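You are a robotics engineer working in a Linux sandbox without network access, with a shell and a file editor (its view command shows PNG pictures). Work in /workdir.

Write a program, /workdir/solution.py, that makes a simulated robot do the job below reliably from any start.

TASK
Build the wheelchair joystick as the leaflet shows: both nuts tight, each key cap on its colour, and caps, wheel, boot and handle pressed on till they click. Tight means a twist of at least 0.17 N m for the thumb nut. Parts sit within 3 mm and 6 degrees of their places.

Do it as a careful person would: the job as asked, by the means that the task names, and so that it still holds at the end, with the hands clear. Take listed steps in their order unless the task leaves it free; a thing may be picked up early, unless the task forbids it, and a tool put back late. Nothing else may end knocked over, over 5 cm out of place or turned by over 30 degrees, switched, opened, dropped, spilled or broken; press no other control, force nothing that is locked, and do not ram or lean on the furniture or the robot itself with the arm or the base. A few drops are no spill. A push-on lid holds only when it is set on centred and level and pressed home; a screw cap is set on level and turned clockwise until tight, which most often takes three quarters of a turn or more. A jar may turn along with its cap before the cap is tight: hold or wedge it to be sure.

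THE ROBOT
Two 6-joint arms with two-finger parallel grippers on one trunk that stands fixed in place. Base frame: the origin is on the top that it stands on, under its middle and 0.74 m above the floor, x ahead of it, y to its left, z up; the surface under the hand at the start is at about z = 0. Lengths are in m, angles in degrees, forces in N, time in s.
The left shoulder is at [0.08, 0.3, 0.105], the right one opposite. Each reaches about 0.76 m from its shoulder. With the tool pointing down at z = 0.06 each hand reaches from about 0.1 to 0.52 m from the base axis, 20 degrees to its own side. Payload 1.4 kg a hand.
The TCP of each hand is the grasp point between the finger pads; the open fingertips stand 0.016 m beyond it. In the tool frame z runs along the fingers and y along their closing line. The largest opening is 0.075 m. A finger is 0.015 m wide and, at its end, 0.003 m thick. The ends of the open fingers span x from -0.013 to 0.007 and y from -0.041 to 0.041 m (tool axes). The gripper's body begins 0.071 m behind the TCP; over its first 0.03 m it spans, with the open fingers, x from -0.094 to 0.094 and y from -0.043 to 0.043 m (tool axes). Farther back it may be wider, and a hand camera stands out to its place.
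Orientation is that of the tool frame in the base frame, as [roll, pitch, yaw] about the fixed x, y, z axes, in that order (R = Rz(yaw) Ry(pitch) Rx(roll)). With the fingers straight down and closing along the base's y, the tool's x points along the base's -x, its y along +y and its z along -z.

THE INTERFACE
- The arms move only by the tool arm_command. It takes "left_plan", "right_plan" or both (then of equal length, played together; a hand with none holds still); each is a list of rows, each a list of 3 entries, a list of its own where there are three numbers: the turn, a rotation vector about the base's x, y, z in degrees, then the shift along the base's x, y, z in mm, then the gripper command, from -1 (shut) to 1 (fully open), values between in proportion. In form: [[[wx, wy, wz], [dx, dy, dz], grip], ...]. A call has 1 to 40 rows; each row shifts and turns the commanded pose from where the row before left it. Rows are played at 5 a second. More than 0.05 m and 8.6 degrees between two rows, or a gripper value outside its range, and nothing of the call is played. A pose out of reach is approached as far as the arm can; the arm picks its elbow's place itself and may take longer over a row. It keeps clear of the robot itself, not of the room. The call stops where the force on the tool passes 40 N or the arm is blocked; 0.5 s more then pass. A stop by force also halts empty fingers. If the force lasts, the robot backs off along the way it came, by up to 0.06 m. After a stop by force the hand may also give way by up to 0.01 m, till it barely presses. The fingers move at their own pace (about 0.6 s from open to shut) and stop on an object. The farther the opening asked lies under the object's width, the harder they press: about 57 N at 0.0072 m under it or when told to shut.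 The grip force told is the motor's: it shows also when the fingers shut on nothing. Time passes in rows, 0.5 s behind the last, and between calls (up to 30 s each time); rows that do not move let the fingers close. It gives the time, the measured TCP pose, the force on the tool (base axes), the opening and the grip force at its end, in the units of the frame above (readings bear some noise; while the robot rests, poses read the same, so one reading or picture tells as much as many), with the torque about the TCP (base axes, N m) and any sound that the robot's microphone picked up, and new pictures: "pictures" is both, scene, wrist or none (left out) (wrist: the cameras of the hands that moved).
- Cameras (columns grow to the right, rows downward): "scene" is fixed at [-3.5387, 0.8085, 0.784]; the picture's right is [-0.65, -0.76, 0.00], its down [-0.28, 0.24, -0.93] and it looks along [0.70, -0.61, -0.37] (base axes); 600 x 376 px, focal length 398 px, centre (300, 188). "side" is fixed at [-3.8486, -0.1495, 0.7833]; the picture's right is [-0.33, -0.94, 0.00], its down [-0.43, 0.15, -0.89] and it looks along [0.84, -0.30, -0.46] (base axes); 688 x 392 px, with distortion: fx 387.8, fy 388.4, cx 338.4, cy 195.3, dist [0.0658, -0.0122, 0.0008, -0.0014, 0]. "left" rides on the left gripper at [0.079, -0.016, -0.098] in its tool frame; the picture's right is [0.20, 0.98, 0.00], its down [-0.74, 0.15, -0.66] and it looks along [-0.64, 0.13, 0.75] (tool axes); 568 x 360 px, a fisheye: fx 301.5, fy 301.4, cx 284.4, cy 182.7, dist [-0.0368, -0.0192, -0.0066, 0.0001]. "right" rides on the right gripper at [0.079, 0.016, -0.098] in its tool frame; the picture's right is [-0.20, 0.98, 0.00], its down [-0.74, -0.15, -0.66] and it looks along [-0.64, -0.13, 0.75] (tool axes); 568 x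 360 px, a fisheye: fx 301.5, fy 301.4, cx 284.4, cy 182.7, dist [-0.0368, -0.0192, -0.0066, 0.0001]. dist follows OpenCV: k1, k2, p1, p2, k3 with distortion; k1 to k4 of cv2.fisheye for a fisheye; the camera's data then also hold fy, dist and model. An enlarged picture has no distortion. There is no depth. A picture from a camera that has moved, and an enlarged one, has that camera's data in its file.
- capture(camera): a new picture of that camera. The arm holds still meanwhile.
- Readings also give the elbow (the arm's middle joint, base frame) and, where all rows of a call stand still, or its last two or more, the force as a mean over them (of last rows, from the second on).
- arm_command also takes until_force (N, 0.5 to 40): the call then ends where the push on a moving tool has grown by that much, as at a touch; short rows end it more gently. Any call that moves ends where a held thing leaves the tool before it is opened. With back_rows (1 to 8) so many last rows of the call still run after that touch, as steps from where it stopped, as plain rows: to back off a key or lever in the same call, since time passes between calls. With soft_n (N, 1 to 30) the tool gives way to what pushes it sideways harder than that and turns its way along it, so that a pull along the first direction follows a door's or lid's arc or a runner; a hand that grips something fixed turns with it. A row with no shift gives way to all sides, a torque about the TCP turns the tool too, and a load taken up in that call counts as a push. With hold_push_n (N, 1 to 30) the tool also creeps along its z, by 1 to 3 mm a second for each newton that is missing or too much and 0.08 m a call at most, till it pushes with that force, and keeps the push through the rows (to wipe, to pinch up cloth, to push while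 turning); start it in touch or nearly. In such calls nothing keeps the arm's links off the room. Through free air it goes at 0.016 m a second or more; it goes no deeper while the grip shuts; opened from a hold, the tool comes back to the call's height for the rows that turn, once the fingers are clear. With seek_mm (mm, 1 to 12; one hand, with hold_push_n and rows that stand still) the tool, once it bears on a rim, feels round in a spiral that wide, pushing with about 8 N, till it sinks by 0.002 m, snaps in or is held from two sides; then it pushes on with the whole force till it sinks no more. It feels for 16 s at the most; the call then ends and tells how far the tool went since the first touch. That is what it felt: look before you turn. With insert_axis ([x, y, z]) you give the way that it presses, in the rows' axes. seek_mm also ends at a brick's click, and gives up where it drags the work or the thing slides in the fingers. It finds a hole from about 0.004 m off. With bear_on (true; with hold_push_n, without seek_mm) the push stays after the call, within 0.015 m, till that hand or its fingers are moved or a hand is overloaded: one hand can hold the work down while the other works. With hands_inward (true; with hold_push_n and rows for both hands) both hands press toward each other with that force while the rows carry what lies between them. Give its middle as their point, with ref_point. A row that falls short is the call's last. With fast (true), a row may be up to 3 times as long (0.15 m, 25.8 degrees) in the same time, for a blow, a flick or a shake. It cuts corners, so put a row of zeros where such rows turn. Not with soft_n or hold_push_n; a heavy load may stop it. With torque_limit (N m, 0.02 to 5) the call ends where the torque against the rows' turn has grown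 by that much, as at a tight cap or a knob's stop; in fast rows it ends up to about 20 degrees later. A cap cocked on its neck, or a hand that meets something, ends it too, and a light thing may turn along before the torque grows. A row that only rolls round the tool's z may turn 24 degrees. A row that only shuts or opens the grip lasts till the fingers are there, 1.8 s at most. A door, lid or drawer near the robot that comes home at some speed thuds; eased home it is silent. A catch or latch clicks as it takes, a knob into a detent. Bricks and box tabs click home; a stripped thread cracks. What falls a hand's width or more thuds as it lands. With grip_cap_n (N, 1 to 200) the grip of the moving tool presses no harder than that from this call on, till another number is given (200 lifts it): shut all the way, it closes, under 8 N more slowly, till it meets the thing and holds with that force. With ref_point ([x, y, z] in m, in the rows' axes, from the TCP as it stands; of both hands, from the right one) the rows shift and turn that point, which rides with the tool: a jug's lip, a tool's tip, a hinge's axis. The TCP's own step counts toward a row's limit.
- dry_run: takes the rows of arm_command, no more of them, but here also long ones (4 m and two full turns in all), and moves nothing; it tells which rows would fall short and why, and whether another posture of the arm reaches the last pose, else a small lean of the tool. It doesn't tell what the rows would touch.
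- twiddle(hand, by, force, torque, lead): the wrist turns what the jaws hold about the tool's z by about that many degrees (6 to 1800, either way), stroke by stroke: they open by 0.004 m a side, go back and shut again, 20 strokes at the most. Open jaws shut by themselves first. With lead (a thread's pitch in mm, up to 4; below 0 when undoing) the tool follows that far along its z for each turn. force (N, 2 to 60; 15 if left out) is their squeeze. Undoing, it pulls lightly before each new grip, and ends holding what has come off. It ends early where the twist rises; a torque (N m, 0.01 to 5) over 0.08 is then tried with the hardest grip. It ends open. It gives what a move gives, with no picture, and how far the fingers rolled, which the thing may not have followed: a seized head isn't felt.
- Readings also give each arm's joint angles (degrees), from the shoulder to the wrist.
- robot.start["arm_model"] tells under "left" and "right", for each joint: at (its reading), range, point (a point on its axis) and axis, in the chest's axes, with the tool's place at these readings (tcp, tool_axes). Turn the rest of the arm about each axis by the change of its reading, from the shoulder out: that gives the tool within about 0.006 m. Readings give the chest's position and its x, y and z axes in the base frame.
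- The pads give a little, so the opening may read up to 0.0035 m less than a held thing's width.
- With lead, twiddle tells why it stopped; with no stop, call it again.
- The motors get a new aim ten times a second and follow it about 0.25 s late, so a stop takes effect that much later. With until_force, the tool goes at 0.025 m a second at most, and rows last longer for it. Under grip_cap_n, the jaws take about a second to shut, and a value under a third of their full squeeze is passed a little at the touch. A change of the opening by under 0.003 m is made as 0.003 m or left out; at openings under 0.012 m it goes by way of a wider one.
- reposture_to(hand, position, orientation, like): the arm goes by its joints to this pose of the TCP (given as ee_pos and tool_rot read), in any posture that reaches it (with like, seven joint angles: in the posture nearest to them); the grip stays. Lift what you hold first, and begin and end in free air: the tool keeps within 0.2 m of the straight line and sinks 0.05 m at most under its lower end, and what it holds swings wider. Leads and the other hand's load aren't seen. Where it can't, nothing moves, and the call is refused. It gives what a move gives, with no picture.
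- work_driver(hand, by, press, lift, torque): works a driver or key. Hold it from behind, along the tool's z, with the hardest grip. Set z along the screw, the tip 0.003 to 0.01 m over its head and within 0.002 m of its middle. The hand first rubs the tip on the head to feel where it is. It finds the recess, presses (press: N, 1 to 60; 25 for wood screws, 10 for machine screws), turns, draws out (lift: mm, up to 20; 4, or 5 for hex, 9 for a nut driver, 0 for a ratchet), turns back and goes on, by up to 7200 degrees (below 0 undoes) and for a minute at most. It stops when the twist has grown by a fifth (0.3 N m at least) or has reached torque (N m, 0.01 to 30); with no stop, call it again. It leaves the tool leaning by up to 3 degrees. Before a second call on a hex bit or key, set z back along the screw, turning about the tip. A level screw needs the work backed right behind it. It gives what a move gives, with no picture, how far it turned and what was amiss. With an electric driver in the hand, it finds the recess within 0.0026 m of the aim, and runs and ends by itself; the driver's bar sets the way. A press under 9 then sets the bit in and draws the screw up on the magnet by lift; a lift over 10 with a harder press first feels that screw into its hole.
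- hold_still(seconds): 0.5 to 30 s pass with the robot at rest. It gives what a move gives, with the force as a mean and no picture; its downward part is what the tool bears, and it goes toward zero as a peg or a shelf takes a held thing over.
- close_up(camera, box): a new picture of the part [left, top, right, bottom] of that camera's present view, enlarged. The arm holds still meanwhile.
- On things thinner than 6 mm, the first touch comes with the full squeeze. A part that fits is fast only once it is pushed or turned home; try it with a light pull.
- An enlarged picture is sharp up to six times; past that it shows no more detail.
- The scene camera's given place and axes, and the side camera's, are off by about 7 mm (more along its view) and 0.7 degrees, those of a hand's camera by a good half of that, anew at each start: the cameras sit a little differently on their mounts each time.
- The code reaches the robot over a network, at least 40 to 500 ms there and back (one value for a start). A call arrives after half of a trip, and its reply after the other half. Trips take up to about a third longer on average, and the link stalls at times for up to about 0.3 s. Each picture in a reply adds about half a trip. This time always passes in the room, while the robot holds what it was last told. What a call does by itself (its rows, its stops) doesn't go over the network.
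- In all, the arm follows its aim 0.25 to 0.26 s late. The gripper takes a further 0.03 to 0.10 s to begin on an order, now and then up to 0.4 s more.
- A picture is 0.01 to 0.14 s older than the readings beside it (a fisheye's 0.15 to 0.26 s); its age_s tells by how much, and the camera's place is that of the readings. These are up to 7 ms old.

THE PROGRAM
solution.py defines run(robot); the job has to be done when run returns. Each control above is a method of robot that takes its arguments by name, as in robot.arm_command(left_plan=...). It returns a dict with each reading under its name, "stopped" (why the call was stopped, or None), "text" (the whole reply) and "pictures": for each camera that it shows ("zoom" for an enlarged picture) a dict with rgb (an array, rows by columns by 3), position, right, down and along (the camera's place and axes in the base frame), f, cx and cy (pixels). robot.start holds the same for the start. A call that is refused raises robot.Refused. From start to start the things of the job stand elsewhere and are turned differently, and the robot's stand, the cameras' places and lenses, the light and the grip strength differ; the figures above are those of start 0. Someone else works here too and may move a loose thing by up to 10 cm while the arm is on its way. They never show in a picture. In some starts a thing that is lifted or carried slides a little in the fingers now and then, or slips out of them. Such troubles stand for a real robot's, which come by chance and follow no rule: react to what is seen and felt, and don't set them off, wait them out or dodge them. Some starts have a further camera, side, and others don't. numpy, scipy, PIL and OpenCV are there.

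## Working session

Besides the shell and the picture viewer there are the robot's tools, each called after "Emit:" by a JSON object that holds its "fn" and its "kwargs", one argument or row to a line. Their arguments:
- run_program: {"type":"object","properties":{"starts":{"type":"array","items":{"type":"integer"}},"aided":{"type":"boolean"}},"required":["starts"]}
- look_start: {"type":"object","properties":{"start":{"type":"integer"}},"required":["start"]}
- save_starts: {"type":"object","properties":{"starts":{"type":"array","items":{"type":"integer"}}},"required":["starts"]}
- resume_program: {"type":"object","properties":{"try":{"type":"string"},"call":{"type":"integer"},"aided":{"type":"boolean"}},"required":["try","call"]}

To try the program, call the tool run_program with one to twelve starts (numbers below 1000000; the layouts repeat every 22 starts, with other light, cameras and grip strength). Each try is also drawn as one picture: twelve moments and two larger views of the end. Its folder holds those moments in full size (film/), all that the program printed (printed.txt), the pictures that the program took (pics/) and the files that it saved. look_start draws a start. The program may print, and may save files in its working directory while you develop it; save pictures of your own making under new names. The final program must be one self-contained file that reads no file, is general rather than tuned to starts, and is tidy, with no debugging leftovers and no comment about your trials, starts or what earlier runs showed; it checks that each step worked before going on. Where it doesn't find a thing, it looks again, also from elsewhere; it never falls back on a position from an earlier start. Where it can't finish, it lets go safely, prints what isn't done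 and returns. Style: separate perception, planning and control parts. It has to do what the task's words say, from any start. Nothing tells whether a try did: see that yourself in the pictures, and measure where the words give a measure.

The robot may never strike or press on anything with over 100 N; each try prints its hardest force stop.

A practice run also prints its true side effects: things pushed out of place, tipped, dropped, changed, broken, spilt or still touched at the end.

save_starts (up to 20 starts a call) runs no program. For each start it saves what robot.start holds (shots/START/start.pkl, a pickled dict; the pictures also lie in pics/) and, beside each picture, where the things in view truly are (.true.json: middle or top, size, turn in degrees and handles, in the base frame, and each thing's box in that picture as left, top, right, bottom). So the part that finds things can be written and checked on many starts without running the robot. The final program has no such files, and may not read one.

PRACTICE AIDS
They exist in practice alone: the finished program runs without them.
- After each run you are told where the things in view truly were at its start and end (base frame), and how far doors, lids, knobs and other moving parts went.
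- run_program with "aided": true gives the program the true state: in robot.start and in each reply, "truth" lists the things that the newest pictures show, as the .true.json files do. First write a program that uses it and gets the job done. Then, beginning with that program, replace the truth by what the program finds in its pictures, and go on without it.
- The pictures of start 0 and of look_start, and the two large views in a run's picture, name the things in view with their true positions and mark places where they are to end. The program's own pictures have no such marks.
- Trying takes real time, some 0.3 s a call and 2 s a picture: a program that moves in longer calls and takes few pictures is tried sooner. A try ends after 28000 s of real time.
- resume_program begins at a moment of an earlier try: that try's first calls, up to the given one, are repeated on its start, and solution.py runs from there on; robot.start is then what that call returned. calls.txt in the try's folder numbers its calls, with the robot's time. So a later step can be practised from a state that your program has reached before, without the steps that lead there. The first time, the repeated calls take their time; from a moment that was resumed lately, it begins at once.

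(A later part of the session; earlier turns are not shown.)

```bash
cd /workdir; cat src/f_planning.py src/f_planning2.py src/g_control.py
```

```text
# ======================================================================================================================
# Planning: where a hand can be, and how it gets there
# ======================================================================================================================

TRAVEL_HEIGHT = 0.15
CARRY_HEIGHTS = (0.05, 0.08, 0.11)
LIMB_RADIUS = 0.045


def stance(arm, bearing, radius, height, lean=0.0, sway=0.0, roll=0.0):
    """A tool pose round an arm's base. The bearing counts toward the other arm, the roll away from it."""
    inward = -np.sign(arm.linkage.base[1])
    return (flat_pose(*arm.linkage.base[:2], bearing * inward, height) @ shift(radius) @ about("y", -lean)
            @ about("x", sway) @ DOWN @ about("z", roll * inward))


def reach(arm, tool, margin=2.0):
    """The motor angles for a tool pose, or None if a joint would come near its end or the elbow near straight."""
    angles = arm.calibration.motor_angles(tool)
    if angles is None or angles[2] < arm.linkage.crank + (7 + 3 * margin) * DEG:
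        return None
    low, high = arm.linkage.limits.T
    return angles if np.all((angles > low + margin * DEG) & (angles < high - margin * DEG)) else None


def straight(arm, start, end):
    """Motor angles along a straight line of the tool, or None if any of it is out of reach."""
    step = step_between(start, end)
    count = int(max(np.linalg.norm(step[3:]) / (12 * MM), np.linalg.norm(step[:3]) / (4 * DEG))) + 1
    path = [reach(arm, nudge(start, step * k / count), 0.0) for k in range(1, count + 1)]
    return None if any(angles is None for angles in path) else path


def least_gap(points, obstacles):
    middle = points.mean(0)
    size = np.linalg.norm(points - middle, axis=1).max()
    least = 0.05
    for pieces, frame in obstacles:
        local, centre = apply(inverse(frame), points), apply(inverse(frame), middle)
        for piece in pieces:
            if np.linalg.norm(centre - piece.centre) - piece.radius - size < least:
                near = local[np.linalg.norm(local - piece.centre, axis=1) < piece.radius + least]
                if len(near):
                    least = min(least, piece.gap(near).min())
    return least


def gaps(world, arm, angles, points, ignore=()):
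    """How far the arm, and these points that ride with its tool, are from the parts, the fixtures and the walls."""
    tool, joints, axes = arm.linkage.joints(angles + arm.calibration.error(angles))
    tool, joints = arm.calibration.foot @ tool, apply(arm.calibration.foot, joints)
    points = apply(tool, points)
    links = np.r_[np.linspace(joints[2], joints[3], 6),
                  [joints[4], joints[4] + 0.06 * axes[4], apply(tool, (-0.044, 0, -0.125))]]
    limbs = min(piece.gap(apply(inverse(frame), links)).min() for (piece,), frame in world.fixtures
                if piece is not world.pedestals[arm.name][0][0])
    return (least_gap(points, world.obstacles(arm, ignore)),
            min(least_gap(points, world.fixtures), limbs - LIMB_RADIUS),
            min(world.wall_gap(points), world.wall_gap(links[3:]) - LIMB_RADIUS))


def clearance(world, arm, angles, points, ignore=()):
    return min(gaps(world, arm, angles, points, ignore))


def raised(arm, tool, height=TRAVEL_HEIGHT):
    """The highest pose straight above the tool's that the arm reaches, up to a height."""
    best = tool
    for rise in np.arange(0.01, height - tool[2, 3] + 0.005, 0.01):
        if reach(arm, shift(z=rise) @ tool) is None:
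            break
        best = shift(z=rise) @ tool
    return best


def way_out(world, arm, margin):
    """Motor angles that take a hand which stands right by the leaflet along the sheet, away from its middle."""
    points = arm.outline_points()
    for (wedge,), frame in world.leaflet:
        side = np.sign(apply(inverse(frame), arm.aimed[:3, 3])[0] - wedge.centre[0])
        for length in np.arange(0, 0.25, 0.02):
            goal = pose(frame[:3, 0] * side * length) @ arm.aimed
            if least_gap(apply(goal, points), world.leaflet) > margin:
                return straight(arm, arm.aimed, goal) if length else None
    return None


def ways_over(arm, goal, height):
    """Paths of motor angles up to a height, across and down to a goal, each with the part that goes across."""
    top, over = raised(arm, arm.aimed, height), raised(arm, goal, height)
    up, down = straight(arm, arm.aimed, top) or [arm.aim_angles], straight(arm, over, goal)
    first, last = up[-1], reach(arm, over, 0.5)
    if down is None or last is None:
        return
    ways = [[first, last]]
    for swing, hub in itertools.product((0, 25, -25), ((0.22, 0.15, 5), (0.16, 0.21, 22))):
        folded = arm.linkage.angles(stance(arm, 0, *hub))[1:5]
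        ways.append([first, *(np.r_[end[0] + swing * DEG, folded, end[5]] for end in (first, last)), last])
    for way in ways if height == TRAVEL_HEIGHT else ways[:1]:
        across = [angles for a, b in zip(way, way[1:])
                  for angles in np.linspace(a, b, 2 + int(np.abs(b - a).max() / (4 * DEG)))]
        yield up + across + down, across


def routes(world, arm, goal, margin):
    """Paths of motor angles that take the tool to a goal, the better ones first. A load is carried low if it can be."""
    points, tight = arm.outline_points(), []
    low = CARRY_HEIGHTS if arm.held and not any(thing.lost for thing in world.things) else ()
    for height in (*low, TRAVEL_HEIGHT):
        for path, across in ways_over(arm, goal, height):
            room = np.array([(*gaps(world, arm, angles, points),
                              apply(arm.calibration.true_tool(angles), points)[:, 2].min() - 10 * MM)
                             for angles in across])
            if room.min() >= margin:
                yield path
            elif height == TRAVEL_HEIGHT and np.all(room.min(0) > np.minimum(1 * MM, room[0] - 2 * MM)):
                tight.append((np.minimum(room.min(1), margin).mean() + room.min(), path))
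    yield from (path for _, path in sorted(tight, key=lambda entry: -entry[0]))


def turning(arm, start, axis, degrees, drop=0.0, step=6.0):
    """Motor angles that turn the tool clockwise from a pose about an upright axis through a point, sinking as it goes."""
    path = [reach(arm, pose(axis - (0, 0, drop * share)) @ about("z", -degrees * share) @ pose(-axis) @ start, 0.0)
            for share in np.linspace(0, 1, 2 + int(abs(degrees) / step))]
    if any(angles is None for angles in path):
        raise Setback("a turn of the hand is out of reach")
    return path


HOVER = 16 * MM
LEANS = (0, 12, 22, 32, 40, -15, -28, -38)
RIGHTING_LEANS = (33, -33, 26, -26)


class Grasp:
    """A way for an arm to take a thing: the tool's pose in the thing's frame, and the fingers' opening."""

    def __init__(self, arm, kind, grip, yaw, lean, spare=22 * MM):
        self.arm, self.grip, self.yaw, self.lean = arm, grip, yaw, lean
        self.tool = grip.tool(yaw, lean)
        self.opening = min(grip.width + spare, OPEN)
        self.rise = kind.high[2] - grip.tips[2] + HOVER

    def righted(self, kind):
        """The same grasp of a lying part, in the frame of the part as it stands."""
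        result = copy.copy(self)
        result.tool = inverse(kind.rest) @ self.tool
        return result


def above(tool, rise):
    """The pose from which the hand comes down to a tool pose; a leaning hand comes in part along its fingers."""
    way = unit((0, 0, 1) - tool[:3, 2])
    return pose(way * rise / way[2]) @ tool


def hand_room(world, grasp, tool, ignore):
    """The least clearance of a hand that comes down to a pose; negative if it cannot get there."""
    heights = (0, grasp.rise / 3, grasp.rise, grasp.rise + 8 * MM)
    stages = [reach(grasp.arm, above(tool, height)) for height in heights]
    if any(angles is None for angles in stages):
        return -1.0
    points = hand_points(grasp.opening)
    room = apply(tool, points[points[:, 2] < -20 * MM])[:, 2].min() - 2 * MM
    for angles in stages[:3]:
        if room > 0:
            room = min(room, clearance(world, grasp.arm, angles, points, ignore))
    return room


def grasp_cost(world, thing, grasp, frame, ignore=()):
    """What speaks against taking a thing, or setting it down, in this way at a place; infinite if it cannot be done."""
    tool = frame @ grasp.tool
    room = hand_room(world, grasp, tool, [thing, *ignore])
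    if room < 2.5 * MM:
        return np.inf
    angles = reach(grasp.arm, tool)
    stretch = max(1 - (angles[2] - grasp.arm.linkage.crank) / (35 * DEG), 0)
    return 3 * max(1 - room / (14 * MM), 0) ** 2 + abs(grasp.lean) / 25 + (angles[5] / (130 * DEG)) ** 2 + 2 * stretch


def grasps_for(world, thing, arms, leans=LEANS, yaws=None, ignore=()):
    """The possible grasps of a thing where it stands, each with its cost, the best first."""
    rated, kind = [], thing.kind
    for arm, (rank, grip), lean in itertools.product(arms, enumerate(kind.grips), leans):
        for yaw in yaws or grip.yaws:
            for spare, penalty in ((22 * MM, 0), (12 * MM, 0.7)):
                grasp = Grasp(arm, kind, grip, yaw, lean, spare)
                cost = grasp_cost(world, thing, grasp, thing.pose, ignore)
                rated.append((cost + penalty + 0.3 * rank, grasp))
                if cost < 1 + abs(lean) / 25:
                    break
    return sorted((entry for entry in rated if entry[0] < np.inf), key=lambda entry: entry[0])


def around(arm, bearing, radius, yaw=0.0):
    """A level pose on the table round an arm's base, turned by a yaw from pointing straight away from it."""
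    return flat_pose(*arm.linkage.base[:2], bearing) @ flat_pose(radius, 0, yaw)


def polar(arm, frame):
    """A pose's bearing and radius round an arm's base, and its yaw from pointing straight away from it."""
    x, y = frame[:2, 3] - arm.linkage.base[:2]
    bearing = np.arctan2(y, x) / DEG
    return bearing, np.hypot(x, y), wrap(yaw_of(frame) - bearing)


def seating_yaws(step):
    """The hand's yaws in a part's frame with which it can be seated."""
    return [yaw for yaw in step.kind.grips[0].yaws if not step.kind.period or (yaw - step.yaw) % step.kind.period == 0]


def can_seat_from(world, arm, thing, step, frame):
    """Whether the arm could take a step's part well from a place, in a grasp with which it can be seated."""
    grasps = (Grasp(arm, step.kind, step.kind.grips[0], yaw, 0) for yaw in seating_yaws(step))
    return any(grasp_cost(world, thing, grasp, frame) < 2.5 for grasp in grasps)


def aligned(hold, step):
    """The hold of a part that repeats as it turns, renamed so that the hand has the step's yaw in the part's frame."""
    off = yaw_of(inverse(hold) @ DOWN) - step.yaw
    return hold @ about("z", off - (wrap(off, step.kind.period) if step.kind.period else 0))


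def bench_allows(world, arm, frame):
    """Whether the arm can do every step with the case at this place."""
    _, radius, yaw = polar(arm, frame)
    if not 0.255 < radius < 0.325 or abs(yaw) > 27:
        return False
    works = [(x * MM, 0.064, roll) for x in STUDS for roll in (-95, -45, 0, 45, 95)] + [(0.03, 0.155, 0)]
    for x, height, roll in works:
        angles = reach(arm, levelled(frame) @ flat_pose(x, 0, roll, height - frame[2, 3]) @ DOWN)
        if angles is None or clearance(world, arm, angles, hand_points(0.04), world.things) < 12 * MM:
            return False
    return True


def room_round(room_at, kind, frame):
    return room_at(apply(frame, kind.skin[::2])).min()


def benches(world, arm):
    """Places at which to build, each with what speaks against it, the best first."""
    room_at, rated = world.free_space(world.built), []
    for bearing, radius, yaw in itertools.product(range(-75, 80, 3), (0.275, 0.29, 0.305), (0, -10, 10, -20, 20)):
        frame = around(arm, bearing, radius, yaw)
        room = room_round(room_at, CASE, frame)
        if room > 16 * MM:
            cost = 6 * max(1 - room / (65 * MM), 0) ** 2 + (yaw / 25) ** 2 + max(bearing - 20, 0) / 60
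            rated.append((cost + abs(radius - 0.29) * 8, frame))
    return sorted(rated, key=lambda entry: entry[0])


def spots(world, arm, thing, kind):
    """Free places from which the arm can take a part well, each with what speaks against it, the best first."""
    room_at, rated = world.free_space(world.group(thing)), []
    for bearing, radius in itertools.product(range(-100, 100, 4), np.arange(0.22, 0.41, 0.02)):
        place = around(arm, bearing, radius)
        if room_at(place[:3, 3]) < 25 * MM:
            continue
        for yaw in range(-180, 180, 20):
            frame = place @ about("z", yaw)
            room = room_round(room_at, kind, frame)
            if room > (13 if kind.long else 16) * MM:
                cost = 4 * max(1 - room / (55 * MM), 0) ** 2 + ((radius - 0.3) / 0.09) ** 2
                cost += 0.7 * distance(frame, thing.pose) + ((yaw / 70) ** 2 if kind.period == 360 else 0)
                rated.append((cost, frame))
    return sorted(rated, key=lambda entry: entry[0])


def best_place(world, thing, grasp, places, allows=None):
    """Of the rated places, the best at which a thing in this grasp can be set down, with its cost."""
    best, tried = (np.inf, None), 0
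    for cost, frame in places:
        if cost >= best[0] or tried > 25:
            break
        angles = reach(grasp.arm, frame @ grasp.tool, 5.0)
        if angles is not None and cost + (angles[5] / (130 * DEG)) ** 2 < best[0]:
            tried += 1
            total = cost + grasp_cost(world, thing, grasp, frame)
            if total < best[0] and (allows is None or allows(frame)):
                best = total, frame
    return best


def transfers(world, thing, kind, places, allows=None):
    """Ways to take a thing with either arm and set it down as the given kind: grasp, grasp as set down, and place."""
    leans = LEANS if kind is thing.kind else RIGHTING_LEANS
    for lean_set in (leans[:1], leans[1:]) if kind is thing.kind else (leans,):
        options = []
        for cost, grasp in grasps_for(world, thing, world.arms, lean_set)[:40]:
            if len(options) >= 4:
                break
            setting = grasp if kind is thing.kind else grasp.righted(thing.kind)
            total, frame = best_place(world, thing, setting, places, allows)
            if frame is not None:
                options.append((cost + total, grasp, setting, frame))
        yield from (option[1:] for option in sorted(options, key=lambda option: option[0]))


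def blocker_of(world, thing):
    """A loose neighbour without which a thing could be taken."""
    for other in sorted(world.loose, key=lambda other: distance(other.pose, thing.pose)):
        if other is not thing and distance(other.pose, thing.pose) < 0.2:
            if grasps_for(world, thing, world.arms, ignore=[other]):
                return other
    return None


# ======================================================================================================================
# Control: moving one arm
# ======================================================================================================================

class Arm:
    """One arm with its gripper and camera. Poses given to it and read from it are true ones, not the motors'."""

    def __init__(self, robot, name):
        self.robot, self.name, self.reply = robot, name, robot.start
        self.linkage = Linkage(robot.start["arm_model"][name], np.array(robot.start["chest position"]))
        self.lens = Picture(robot.start["pictures"][name])
        self.calibration = Calibration(self.linkage, inverse(self.told) @ self.lens.told)
        self.aim, self.opening, self.pushed = self.told, OPEN, 0.0
        self.held = self.hold = None
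        self.parked, self.sounds = False, ""

    def read(self, what):
        return np.array(self.reply[f"{self.name}_{what}"], float)

    @property
    def told(self):
        return pose(self.read("ee_pos"), Rotation.from_euler("xyz", self.read("tool_rot"), degrees=True).as_matrix())

    @property
    def width(self):
        return max(float(self.read("width")), 0.0)

    @property
    def angles(self):
        return self.linkage.angles(self.told)

    @property
    def tool(self):
        return self.calibration.true_tool(self.angles)

    @property
    def aim_angles(self):
        return self.linkage.angles(self.aim)

    @property
    def aimed(self):
        return self.calibration.true_tool(self.aim_angles)

    @property
    def load(self):
        """Where the held part is."""
        return self.tool @ self.hold

    def outline_points(self):
        points = hand_points(max(self.width, self.opening))
        return np.r_[points, apply(self.hold, self.held.kind.skin)] if self.held else points

    def note(self, reply):
        """Keeps a reply's readings. Tells why the move ended early, if it did."""
        self.reply, self.parked = reply, False
        self.sounds += str(reply.get("heard", ""))
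        log(self.name, "reply", note(self))  # DEBUG
        trouble = reply["stopped"] or next((key for key in reply if "out of reach" in key), None)
        if trouble:
            self.aim, self.pushed = self.told, 0.0
        if self.held and self.width < 0.4 * self.held.kind.grips[0].width:
            thing, self.held = self.held, None
            thing.lose(self.load)
            raise Setback(f"the {thing.kind.name} slipped out of the fingers")
        return trouble

    def rows(self, aims):
        steps = (step_between(a, b) for a, b in zip([self.aim, *aims], aims))
        return [[(step[:3] / DEG).tolist(), (step[3:] / MM).tolist(), 2 * self.opening / OPEN - 1] for step in steps]

    def can_follow(self, path):
        """Asks the robot whether a path of motor angles keeps clear of the robot itself."""
        picks = np.unique(np.linspace(0, len(path) - 1, 30).round().astype(int))
        reply = self.robot.dry_run(**{f"{self.name}_plan": self.rows([self.linkage.tool(path[k]) for k in picks])})
        log("dry", reply["text"][:200])  # DEBUG
        return "would fall short" not in reply["text"]

    def play(self, aims, **options):
        """Plays one row for each motor pose."""
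        for first in range(0, len(aims), 40):
            reply = self.robot.arm_command(**{f"{self.name}_plan": self.rows(aims[first:first + 40])}, **options)
            self.aim = aims[first:first + 40][-1]
            trouble = self.note(reply)
            if trouble:
                return trouble
        return None

    def follow(self, path, pace=1.0, rest=3):
        """Follows a path of motor angles, starting and ending gently, then rests for some rows."""
        path = np.array([self.aim_angles] + list(path))
        tools = [self.linkage.tool(angles) for angles in path]
        steps = np.array([step_between(a, b) for a, b in zip(tools, tools[1:])])
        lengths = np.maximum(np.linalg.norm(steps[:, 3:], axis=1) / 0.03, np.linalg.norm(steps[:, :3], axis=1) / 0.12)
        marks = np.r_[0, np.cumsum(lengths / pace + 1e-9)]
        ramp = [0.25, 0.5, 0.75] if marks[-1] > 2 else []
        rows = np.r_[ramp, np.ones(int(np.ceil(max(marks[-1] - 2 * sum(ramp), 0)))), ramp[::-1]]
        times = np.cumsum(rows) / rows.sum() * marks[-1]
        aims = [self.linkage.tool(np.array([np.interp(t, marks, column) for column in path.T])) for t in times]
        return self.play(aims + aims[-1:] * rest)

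    def slide(self, goal, pace=0.35):
        """Moves the tool's aim in a straight line."""
        path = straight(self, self.aimed, goal)
        if path is None:
            raise Setback("a straight move is out of reach")
        if self.follow(path, pace):
            raise Setback("the hand was stopped")

    def guide(self, goal):
        """Moves the tool by what it lacks to a pose, which makes up for how it trails its aim."""
        self.slide(nudge(self.aimed, step_between(self.tool, goal)))

    def settle(self, goal, sideways, upward=1.5 * MM):
        """Brings the tool to a pose, judged at the fingertips or under the held part. Tells how much too high it is."""
        points = apply(self.hold, self.held.kind.box[::2]) if self.held else np.array([(0, 0, 16 * MM)])
        self.guide(goal)
        for left in range(5, -1, -1):
            miss = apply(goal, points) - apply(self.tool, points)
            log("   miss", miss.mean(0) / MM, np.linalg.norm(miss[:, :2], axis=1).max() / MM)  # DEBUG
            there = np.linalg.norm(miss[:, :2], axis=1).max() < sideways and abs(miss[:, 2].mean()) < upward
            if there or not left or self.tool[2, 3] - self.aimed[2, 3] > 8 * MM:
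                return -miss[:, 2].mean()
            self.slide(nudge(self.aimed, np.r_[0, 0, step_between(self.tool, goal)[2], miss.mean(0)]))

    def lift(self, rise):
        """Draws the hand up and back along its fingers; at the end of its reach it also draws in."""
        inward = unit((self.linkage.base - self.aimed[:3, 3]) * (1, 1, 0))
        rise = np.clip(TRAVEL_HEIGHT - self.aimed[2, 3], 0, rise)
        goals = (pose(inward * drawn) @ above(self.aimed, rise) for drawn in np.arange(0, 0.08, 0.005))
        self.slide(next((goal for goal in goals if straight(self, self.aimed, goal)), self.aimed))

    def push(self, angles, force, rest=2):
        """Ramps to a straight downward push with the arm in a posture."""
        count = 1 + int(max((force - self.pushed) / 4, (self.pushed - force) / 8))
        aims = [self.linkage.tool(self.calibration.pushing(angles, level))
                for level in np.linspace(self.pushed, force, count + 1)[1:]]
        self.pushed = force
        return self.play(aims + aims[-1:] * rest)

    def twist(self, path, torque):
        """Follows a path under the present push till the twist rises. Tells whether it did."""
        aims = [self.linkage.tool(self.calibration.pushing(angles, self.pushed)) for angles in path]
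        return self.play(aims + aims[-1:] * 2, torque_limit=torque)

    def ease(self, path):
        """Takes the push off, at the posture of a path that the arm has got to."""
        self.push(min(path, key=lambda angles: abs(angles[5] - self.angles[5])), 0, 1)

    def shut(self, force=FULL_GRIP):
        self.opening = 0.0
        self.play([self.aim] * 2, grip_cap_n=force)

    def open(self, opening):
        """Lets go of what is held, and opens the fingers."""
        self.held, self.opening = None, min(opening, OPEN)
        self.play([self.aim] * 2, grip_cap_n=FULL_GRIP)

    def snap(self, points=None):
        """A picture from the hand's camera: the whole view, or enlarged round some points."""
        box = None
        if points is not None:
            self.lens.camera = self.tool @ self.calibration.mount
            pixels = np.clip(self.lens.pixels(points), 0, self.lens.size)
            low, high = pixels.min(0) - 20, pixels.max(0) + 20
            side = max((high - low).max(), 90)
            if side < 300:
                corner = np.clip((low + high - side) / 2, 0, self.lens.size - side - 1)
                box = [int(value) for value in np.r_[corner, corner + side]]
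        if box is None:
            picture = Picture(self.robot.capture(camera=self.name)["pictures"][self.name])
        else:
            picture = Picture(self.robot.close_up(camera=self.name, box=box)["pictures"]["zoom"])
        picture.calibration, picture.opening, picture.told_tool = self.calibration, self.width, self.told
        picture.load = (self.held.kind.pieces, self.hold) if self.held else None
        self.calibration.place(picture)
        if self.calibration.table_colour is not None:
            weigh_light(picture)
        return picture
```

```bash
cd /workdir; cat src/h_handling.py
```

```text
# ======================================================================================================================
# Control: looking round, taking things and setting them down
# ======================================================================================================================

VIEWS = [(0.29, 0.135, 8, 0, 80), (0.16, 0.22, 25, 15, 0), (0.17, 0.14, 5, 0, 35),
         (0.28, 0.135, 8, 0, -80), (0.16, 0.22, 25, -15, 0), (0.17, 0.14, 5, 0, -35)]
FAR_VIEWS = [(0.42, 0.115, 15, 0, 40), (0.37, 0.115, 0, 0, -80), (0.46, 0.12, 28, 0, 85), (0.42, 0.115, 15, 0, -95)]
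FAR_BEARINGS = np.linspace(10, 80, 8)
INNER_BEARINGS = np.linspace(0, 100, 11)
OUTER_BEARINGS = {"right": np.linspace(-15, -90, 6), "left": (-15, -30, -45)}
MARGIN = 15 * MM


class Hands:
    """Both arms at work on the table."""

    def __init__(self, robot):
        self.right, self.left = self.arms = Arm(robot, "right"), Arm(robot, "left")
        self.world = World(self.arms)

    def travel(self, arm, goal, margin=MARGIN):
        path = next((path for path in routes(self.world, arm, goal, margin) if arm.can_follow(path)), None)
        if path is None:
            raise Setback("there is no free way for the hand")
        if arm.follow(path, 0.6 if arm.held else 1.0):
            reached = np.abs(np.array(path) - arm.angles).max(1).argmin()
            arm.follow(path[reached::-1][:5], 0.5)
            raise Setback("the hand was stopped on its way")

    def free_stances(self, arm, stances, margin):
        for goal in stances:
            angles = reach(arm, goal)
            if angles is not None and clearance(self.world, arm, angles, arm.outline_points()) >= margin:
                yield goal

    def park(self, arm):
        if not arm.parked:
            stances = [stance(arm, bearing, 0.15, 0.16, 10) for bearing in (-25, -15, -5, 5, 15)]
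            self.travel(arm, next(self.free_stances(arm, stances, MARGIN), stances[-1]))
            arm.parked = True

    def make_way_for(self, arm):
        self.park(self.left if arm is self.right else self.right)

    def look_round(self, arm, bearings, views=VIEWS, margin=MARGIN):
        """Pictures from many postures along a ring round the arm's base."""
        pictures = []
        for bearing, (radius, *rest) in zip(bearings, itertools.cycle(views)):
            stances = [stance(arm, bearing, radius - shorter, *rest) for shorter in (0, 0.04, 0.08, 0.14)]
            for goal in itertools.islice(self.free_stances(arm, stances, margin), 1):
                with contextlib.suppress(Setback):
                    self.travel(arm, goal, margin)
                    pictures.append(arm.snap())
        return pictures

    def calibrate_arms(self):
        """Each arm looks over the middle first, and swings outward only as far as it has seen the table go."""
        world, pictures = self.world, []
        self.right.slide(stance(self.right, 0, 0.25, 0.14, 5), 0.6)
        for arm, margin in ((self.right, MARGIN), (self.left, 40 * MM)):
            escape = way_out(world, arm, margin)
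            if escape:
                arm.follow(escape, 0.5)
            own = self.look_round(arm, INNER_BEARINGS, VIEWS, margin)
            learn_hand(arm.calibration, own)
            pictures += own
            world.leaflet = find_leaflet(calibrate(pictures))
            self.park(arm)
        world.learn_table(Chart(pictures, world.fixtures))
        for arm in self.arms:
            pictures += self.look_round(arm, OUTER_BEARINGS[arm.name])
            self.park(arm)
        return pictures

    def survey(self):
        """Calibrates both arms and finds the leaflet, the parts and the bare table."""
        world, pictures = self.world, self.calibrate_arms()
        world.leaflet = find_leaflet(calibrate(pictures))
        chart, missing = Chart(pictures, world.fixtures), []
        for kind in PARTS:
            thing = find(chart, RESTING[kind], world.things)
            (world.things if thing else missing).append(thing or Thing(kind, shift(0.3), lost=True))
        self.refine(pictures)
        for arm in self.arms:
            pictures += self.look_round(arm, FAR_BEARINGS, FAR_VIEWS)
            self.park(arm)
        self.refine(pictures)
        world.learn_table(Chart(pictures, world.fixtures))
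        world.things += missing
        log("found", [(thing.kind.name, thing.pose[:3, 3] / MM, thing.lost) for thing in world.things])  # DEBUG

    def refine(self, pictures):
        """Calibrates again with the parts as marks of known height, and fits the parts anew."""
        world, before = self.world, [picture.camera for picture in pictures]
        world.leaflet = find_leaflet(calibrate(pictures, anchors_of(world.things, pictures)))
        for thing in world.things:
            for view in best_views(pictures, thing.pose, thing.kind, 1):
                thing.pose = view.camera @ inverse(before[pictures.index(view)]) @ thing.pose
            rest_on_table(thing, pictures, world.bodies(thing))

    def look_near(self, arm, frame):
        """Pictures of the table round a place."""
        self.make_way_for(arm)
        arm.opening = arm.opening if arm.held else OPEN
        bearing = np.clip(-np.sign(arm.linkage.base[1]) * polar(arm, frame)[0], -80, 85)
        return self.look_round(arm, bearing + np.array([20, 5, 10, -20, -5, -10]))

    def review(self, pictures):
        """Checks that the loose things in these pictures are still where they were."""
        for thing in self.world.loose:
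            if len(best_views(pictures, thing.pose, thing.kind, 3)) == 3 and all(thing is not arm.held for arm in self.arms):
                fit = verify(pictures, thing.kind, thing.pose, self.world.bodies(thing))
                log("   review", thing.kind.name, step_between(thing.pose, fit.pose) / U, fit.support, fit.weakest)  # DEBUG
                thing.lost = not fit.good(0.35) or distance(fit.pose, thing.pose) > 4 * MM

    def views_for(self, thing):
        """More and more pictures: first round where a thing was, then all over the table with both cameras."""
        yield []
        nearer = min(self.arms, key=lambda arm: polar(arm, thing.pose)[1] - (0.1 if arm is self.right else 0))
        yield self.look_near(nearer, thing.pose)
        for arm in self.arms:
            self.make_way_for(arm)
            yield self.look_round(arm, [*INNER_BEARINGS, *OUTER_BEARINGS[arm.name]])
            yield self.look_round(arm, FAR_BEARINGS, FAR_VIEWS)

    def search(self, thing, pictures):
        """Looks for a lost thing, beginning with the given pictures."""
        world, group = self.world, self.world.group(thing)
        kinds = [merged(group)] if len(group) > 1 else RESTING[thing.kind.upright]
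        held = [arm.held for arm in self.arms]
        known = [other for other in world.built + world.loose if other not in group + held]
        for more in self.views_for(thing):
            pictures += more
            found = find(Chart(pictures, world.fixtures), kinds, known) if pictures else None
            if found:
                rest_on_table(found, pictures, [other.body for other in known])
                world.move(thing, found.pose)
                thing.kind, thing.lost = thing.kind if thing.built else found.kind, False
                log("FOUND", thing.kind.name, thing.pose[:3, 3] / MM, yaw_of(thing.pose))  # DEBUG
                return
        raise Setback(f"the {thing.kind.upright.name} is nowhere to be seen")

    def look_at(self, arm, thing, picture=None):
        """Measures anew where a thing stands. If it is not there, it counts as lost, with all that is built on it."""
        picture = picture or arm.snap(apply(thing.pose, thing.kind.box))
        group, others = self.world.group(thing), self.world.bodies(thing, arm.held)
        fit = follow_up(picture, thing.kind, shift(z=-group[0].pose[2, 3]) @ thing.pose, others)
        log("   look", thing.kind.name, step_between(thing.pose, fit.pose) / U, fit.support, fit.weakest, fit.length / MM, "z", fit.pose[2, 3] / MM); show(picture, thing.kind.pieces, fit)  # DEBUG
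        if not fit.good():
            group[0].lost = True
            raise Setback(f"the {thing.kind.name} is not where it was")
        self.world.move(thing, fit.pose)
        if thing.kind is CASE and len(group) == 1:
            turned = refit(picture, CASE, fit.pose @ about("z", 180), others, (0.3, 0.3, 1, 1, 1, 1))
            log("   turned", (turned.merit - fit.merit) / MM)  # DEBUG
            if turned.merit > fit.merit + 20 * MM:
                thing.pose = turned.pose
                raise Setback("the case stands the other way round")

    def check_hold(self, arm, picture=None):
        """Measures how the held part sits in the fingers."""
        picture = picture or arm.snap(apply(arm.load, arm.held.kind.box))
        fit = refit_in_hand(picture, arm.held.kind, arm.hold, self.world.bodies(*self.world.group(arm.held)))
        show(picture, arm.held.kind.pieces, Fit(picture.tool @ fit.pose))  # DEBUG
        if fit.good(0.35):
            arm.hold = fit.pose
            picture.load = arm.held.kind.pieces, arm.hold

    def close_on(self, thing, grasp):
        """Brings the open fingers, which are close by, round a thing and shuts them."""
        arm = grasp.arm
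        if arm.settle(levelled(thing.pose) @ grasp.tool, 1.0 * MM) > 3 * MM:
            raise Setback(f"something keeps the fingers from the {thing.kind.name}")
        planned = inverse(grasp.tool)
        hold = nudge(planned, step_between(planned, inverse(arm.tool) @ levelled(thing.pose)) * (0, 1, 0, 1, 0, 1))
        arm.shut(grasp.grip.force)
        if not 0.55 * grasp.grip.width < arm.width < grasp.grip.width + 3 * MM:
            arm.open(grasp.opening)
            raise Setback(f"the fingers did not close on the {thing.kind.name}")
        arm.held, arm.hold = thing, hold

    def approach(self, thing, grasp):
        """Takes the open hand to just over a thing."""
        self.make_way_for(grasp.arm)
        grasp.arm.opening = grasp.opening
        self.travel(grasp.arm, above(levelled(thing.pose) @ grasp.tool, grasp.rise))

    def descend(self, thing, grasp):
        for rise in (grasp.rise - 8 * MM, 7 * MM):
            grasp.arm.guide(above(levelled(thing.pose) @ grasp.tool, rise))

    def take(self, thing, grasp):
        log("TAKE", thing.kind.name, thing.pose[:3, 3] / MM, grasp.arm.name, grasp.yaw, grasp.lean, grasp.opening / MM)  # DEBUG
        self.approach(thing, grasp)
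        self.look_at(grasp.arm, thing)
        self.descend(thing, grasp)
        self.close_on(thing, grasp)
        self.check_hold(grasp.arm)
        grasp.arm.lift(28 * MM)

    def put(self, grasp, place):
        """Sets the held thing down on the table."""
        arm, thing = grasp.arm, grasp.arm.held
        log("PUT", thing.kind.name, place[:3, 3] / MM, yaw_of(place))  # DEBUG
        self.travel(arm, shift(z=25 * MM) @ place @ inverse(arm.hold))
        self.check_hold(arm)
        goal = place @ inverse(arm.hold)
        arm.settle(shift(z=7 * MM) @ goal, 3 * MM, 4 * MM)
        arm.slide(shift(z=goal[2, 3] - arm.tool[2, 3] - 2.5 * MM) @ arm.aimed, 0.15)
        log("   down", (arm.tool[2, 3] - goal[2, 3]) / MM)  # DEBUG
        if arm.tool[2, 3] > goal[2, 3] + 5 * MM:
            raise Setback(f"something lies under the {thing.kind.name}")
        self.world.move(thing, flat_pose(*arm.load[:2, 3], yaw_of(arm.load)))
        arm.open(grasp.opening)
        arm.lift(grasp.rise)
        self.look_at(arm, thing)

    def carry(self, thing, kind, places, allows=None):
        """Moves a thing to one of the rated places and stands it there as the given kind. Tells whether it could."""
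        for grasp, setting, place in transfers(self.world, thing, kind, places, allows):
            if self.can_take(thing, grasp):
                self.take(thing, grasp)
                if kind is not thing.kind:
                    thing.kind, grasp.arm.hold = kind, grasp.arm.hold @ thing.kind.rest
                self.put(setting, place)
                return True
        return False

    def can_take(self, thing, grasp):
        """Asks the robot whether a grasp keeps clear of the robot itself."""
        self.make_way_for(grasp.arm)
        tool, arm = levelled(thing.pose) @ grasp.tool, grasp.arm
        path = [reach(arm, goal, 0.0) for goal in (raised(arm, above(tool, grasp.rise)), above(tool, grasp.rise), tool)]
        arm.opening = grasp.opening
        return all(angles is not None for angles in path) and arm.can_follow(
            list(np.linspace(arm.aim_angles, path[0], 20)) + path)

    def make_room(self, thing):
        """Moves another part aside: one that keeps a thing from being taken, or else one from the middle."""
        world = self.world
        blocker = None if grasps_for(world, thing, self.arms) else blocker_of(world, thing)
        centre = thing.pose if blocker else shift(0.27, -0.1)
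        for other in [blocker] if blocker else sorted(world.loose, key=lambda other: distance(other.pose, centre)):
            least = max(distance(other.pose, centre) + 0.03, 0.15)
            places = [entry for entry in spots(world, self.right, other, other.kind) if distance(entry[1], centre) > least]
            if other is not thing and self.carry(other, other.kind, places):
                return
        raise Setback(f"the {thing.kind.upright.name} cannot be brought within reach")

    def set_aside(self, arm):
        """Puts down whatever the hand holds, at a free place close by."""
        thing = arm.held
        thing.pose = thing.pose if thing.built else levelled(arm.load)
        grasp = Grasp(arm, thing.kind, thing.kind.grips[0], 0, 0)
        grasp.tool = inverse(arm.hold)
        place = best_place(self.world, thing, grasp, spots(self.world, arm, thing, thing.kind))[1]
        if place is None:
            raise Setback(f"there is no room for the {thing.kind.name}")
        self.put(grasp, place)

    def back_off(self):
        """Lifts the hands from where they were at work. A part that is in its seat stays there."""
        for arm in (arm for arm in self.arms if not arm.parked):
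            if arm.opening == 0 and (not arm.held or arm.held.built and arm.held.kind is not CASE):
                arm.open(arm.width + 10 * MM)
            arm.lift(0.06)

    def recover(self, look):
        """Finds what is lost and puts down what is held; after a setback it first looks where it happened."""
        pictures = []
        if look:
            self.back_off()
            arm = self.right if self.left.parked else self.left
            pictures = self.look_near(arm, arm.tool)
            self.review(pictures)
        for thing in (thing for thing in self.world.things if thing.lost):
            self.search(thing, pictures)
        for arm in (arm for arm in self.arms if arm.held):
            self.set_aside(arm)
```

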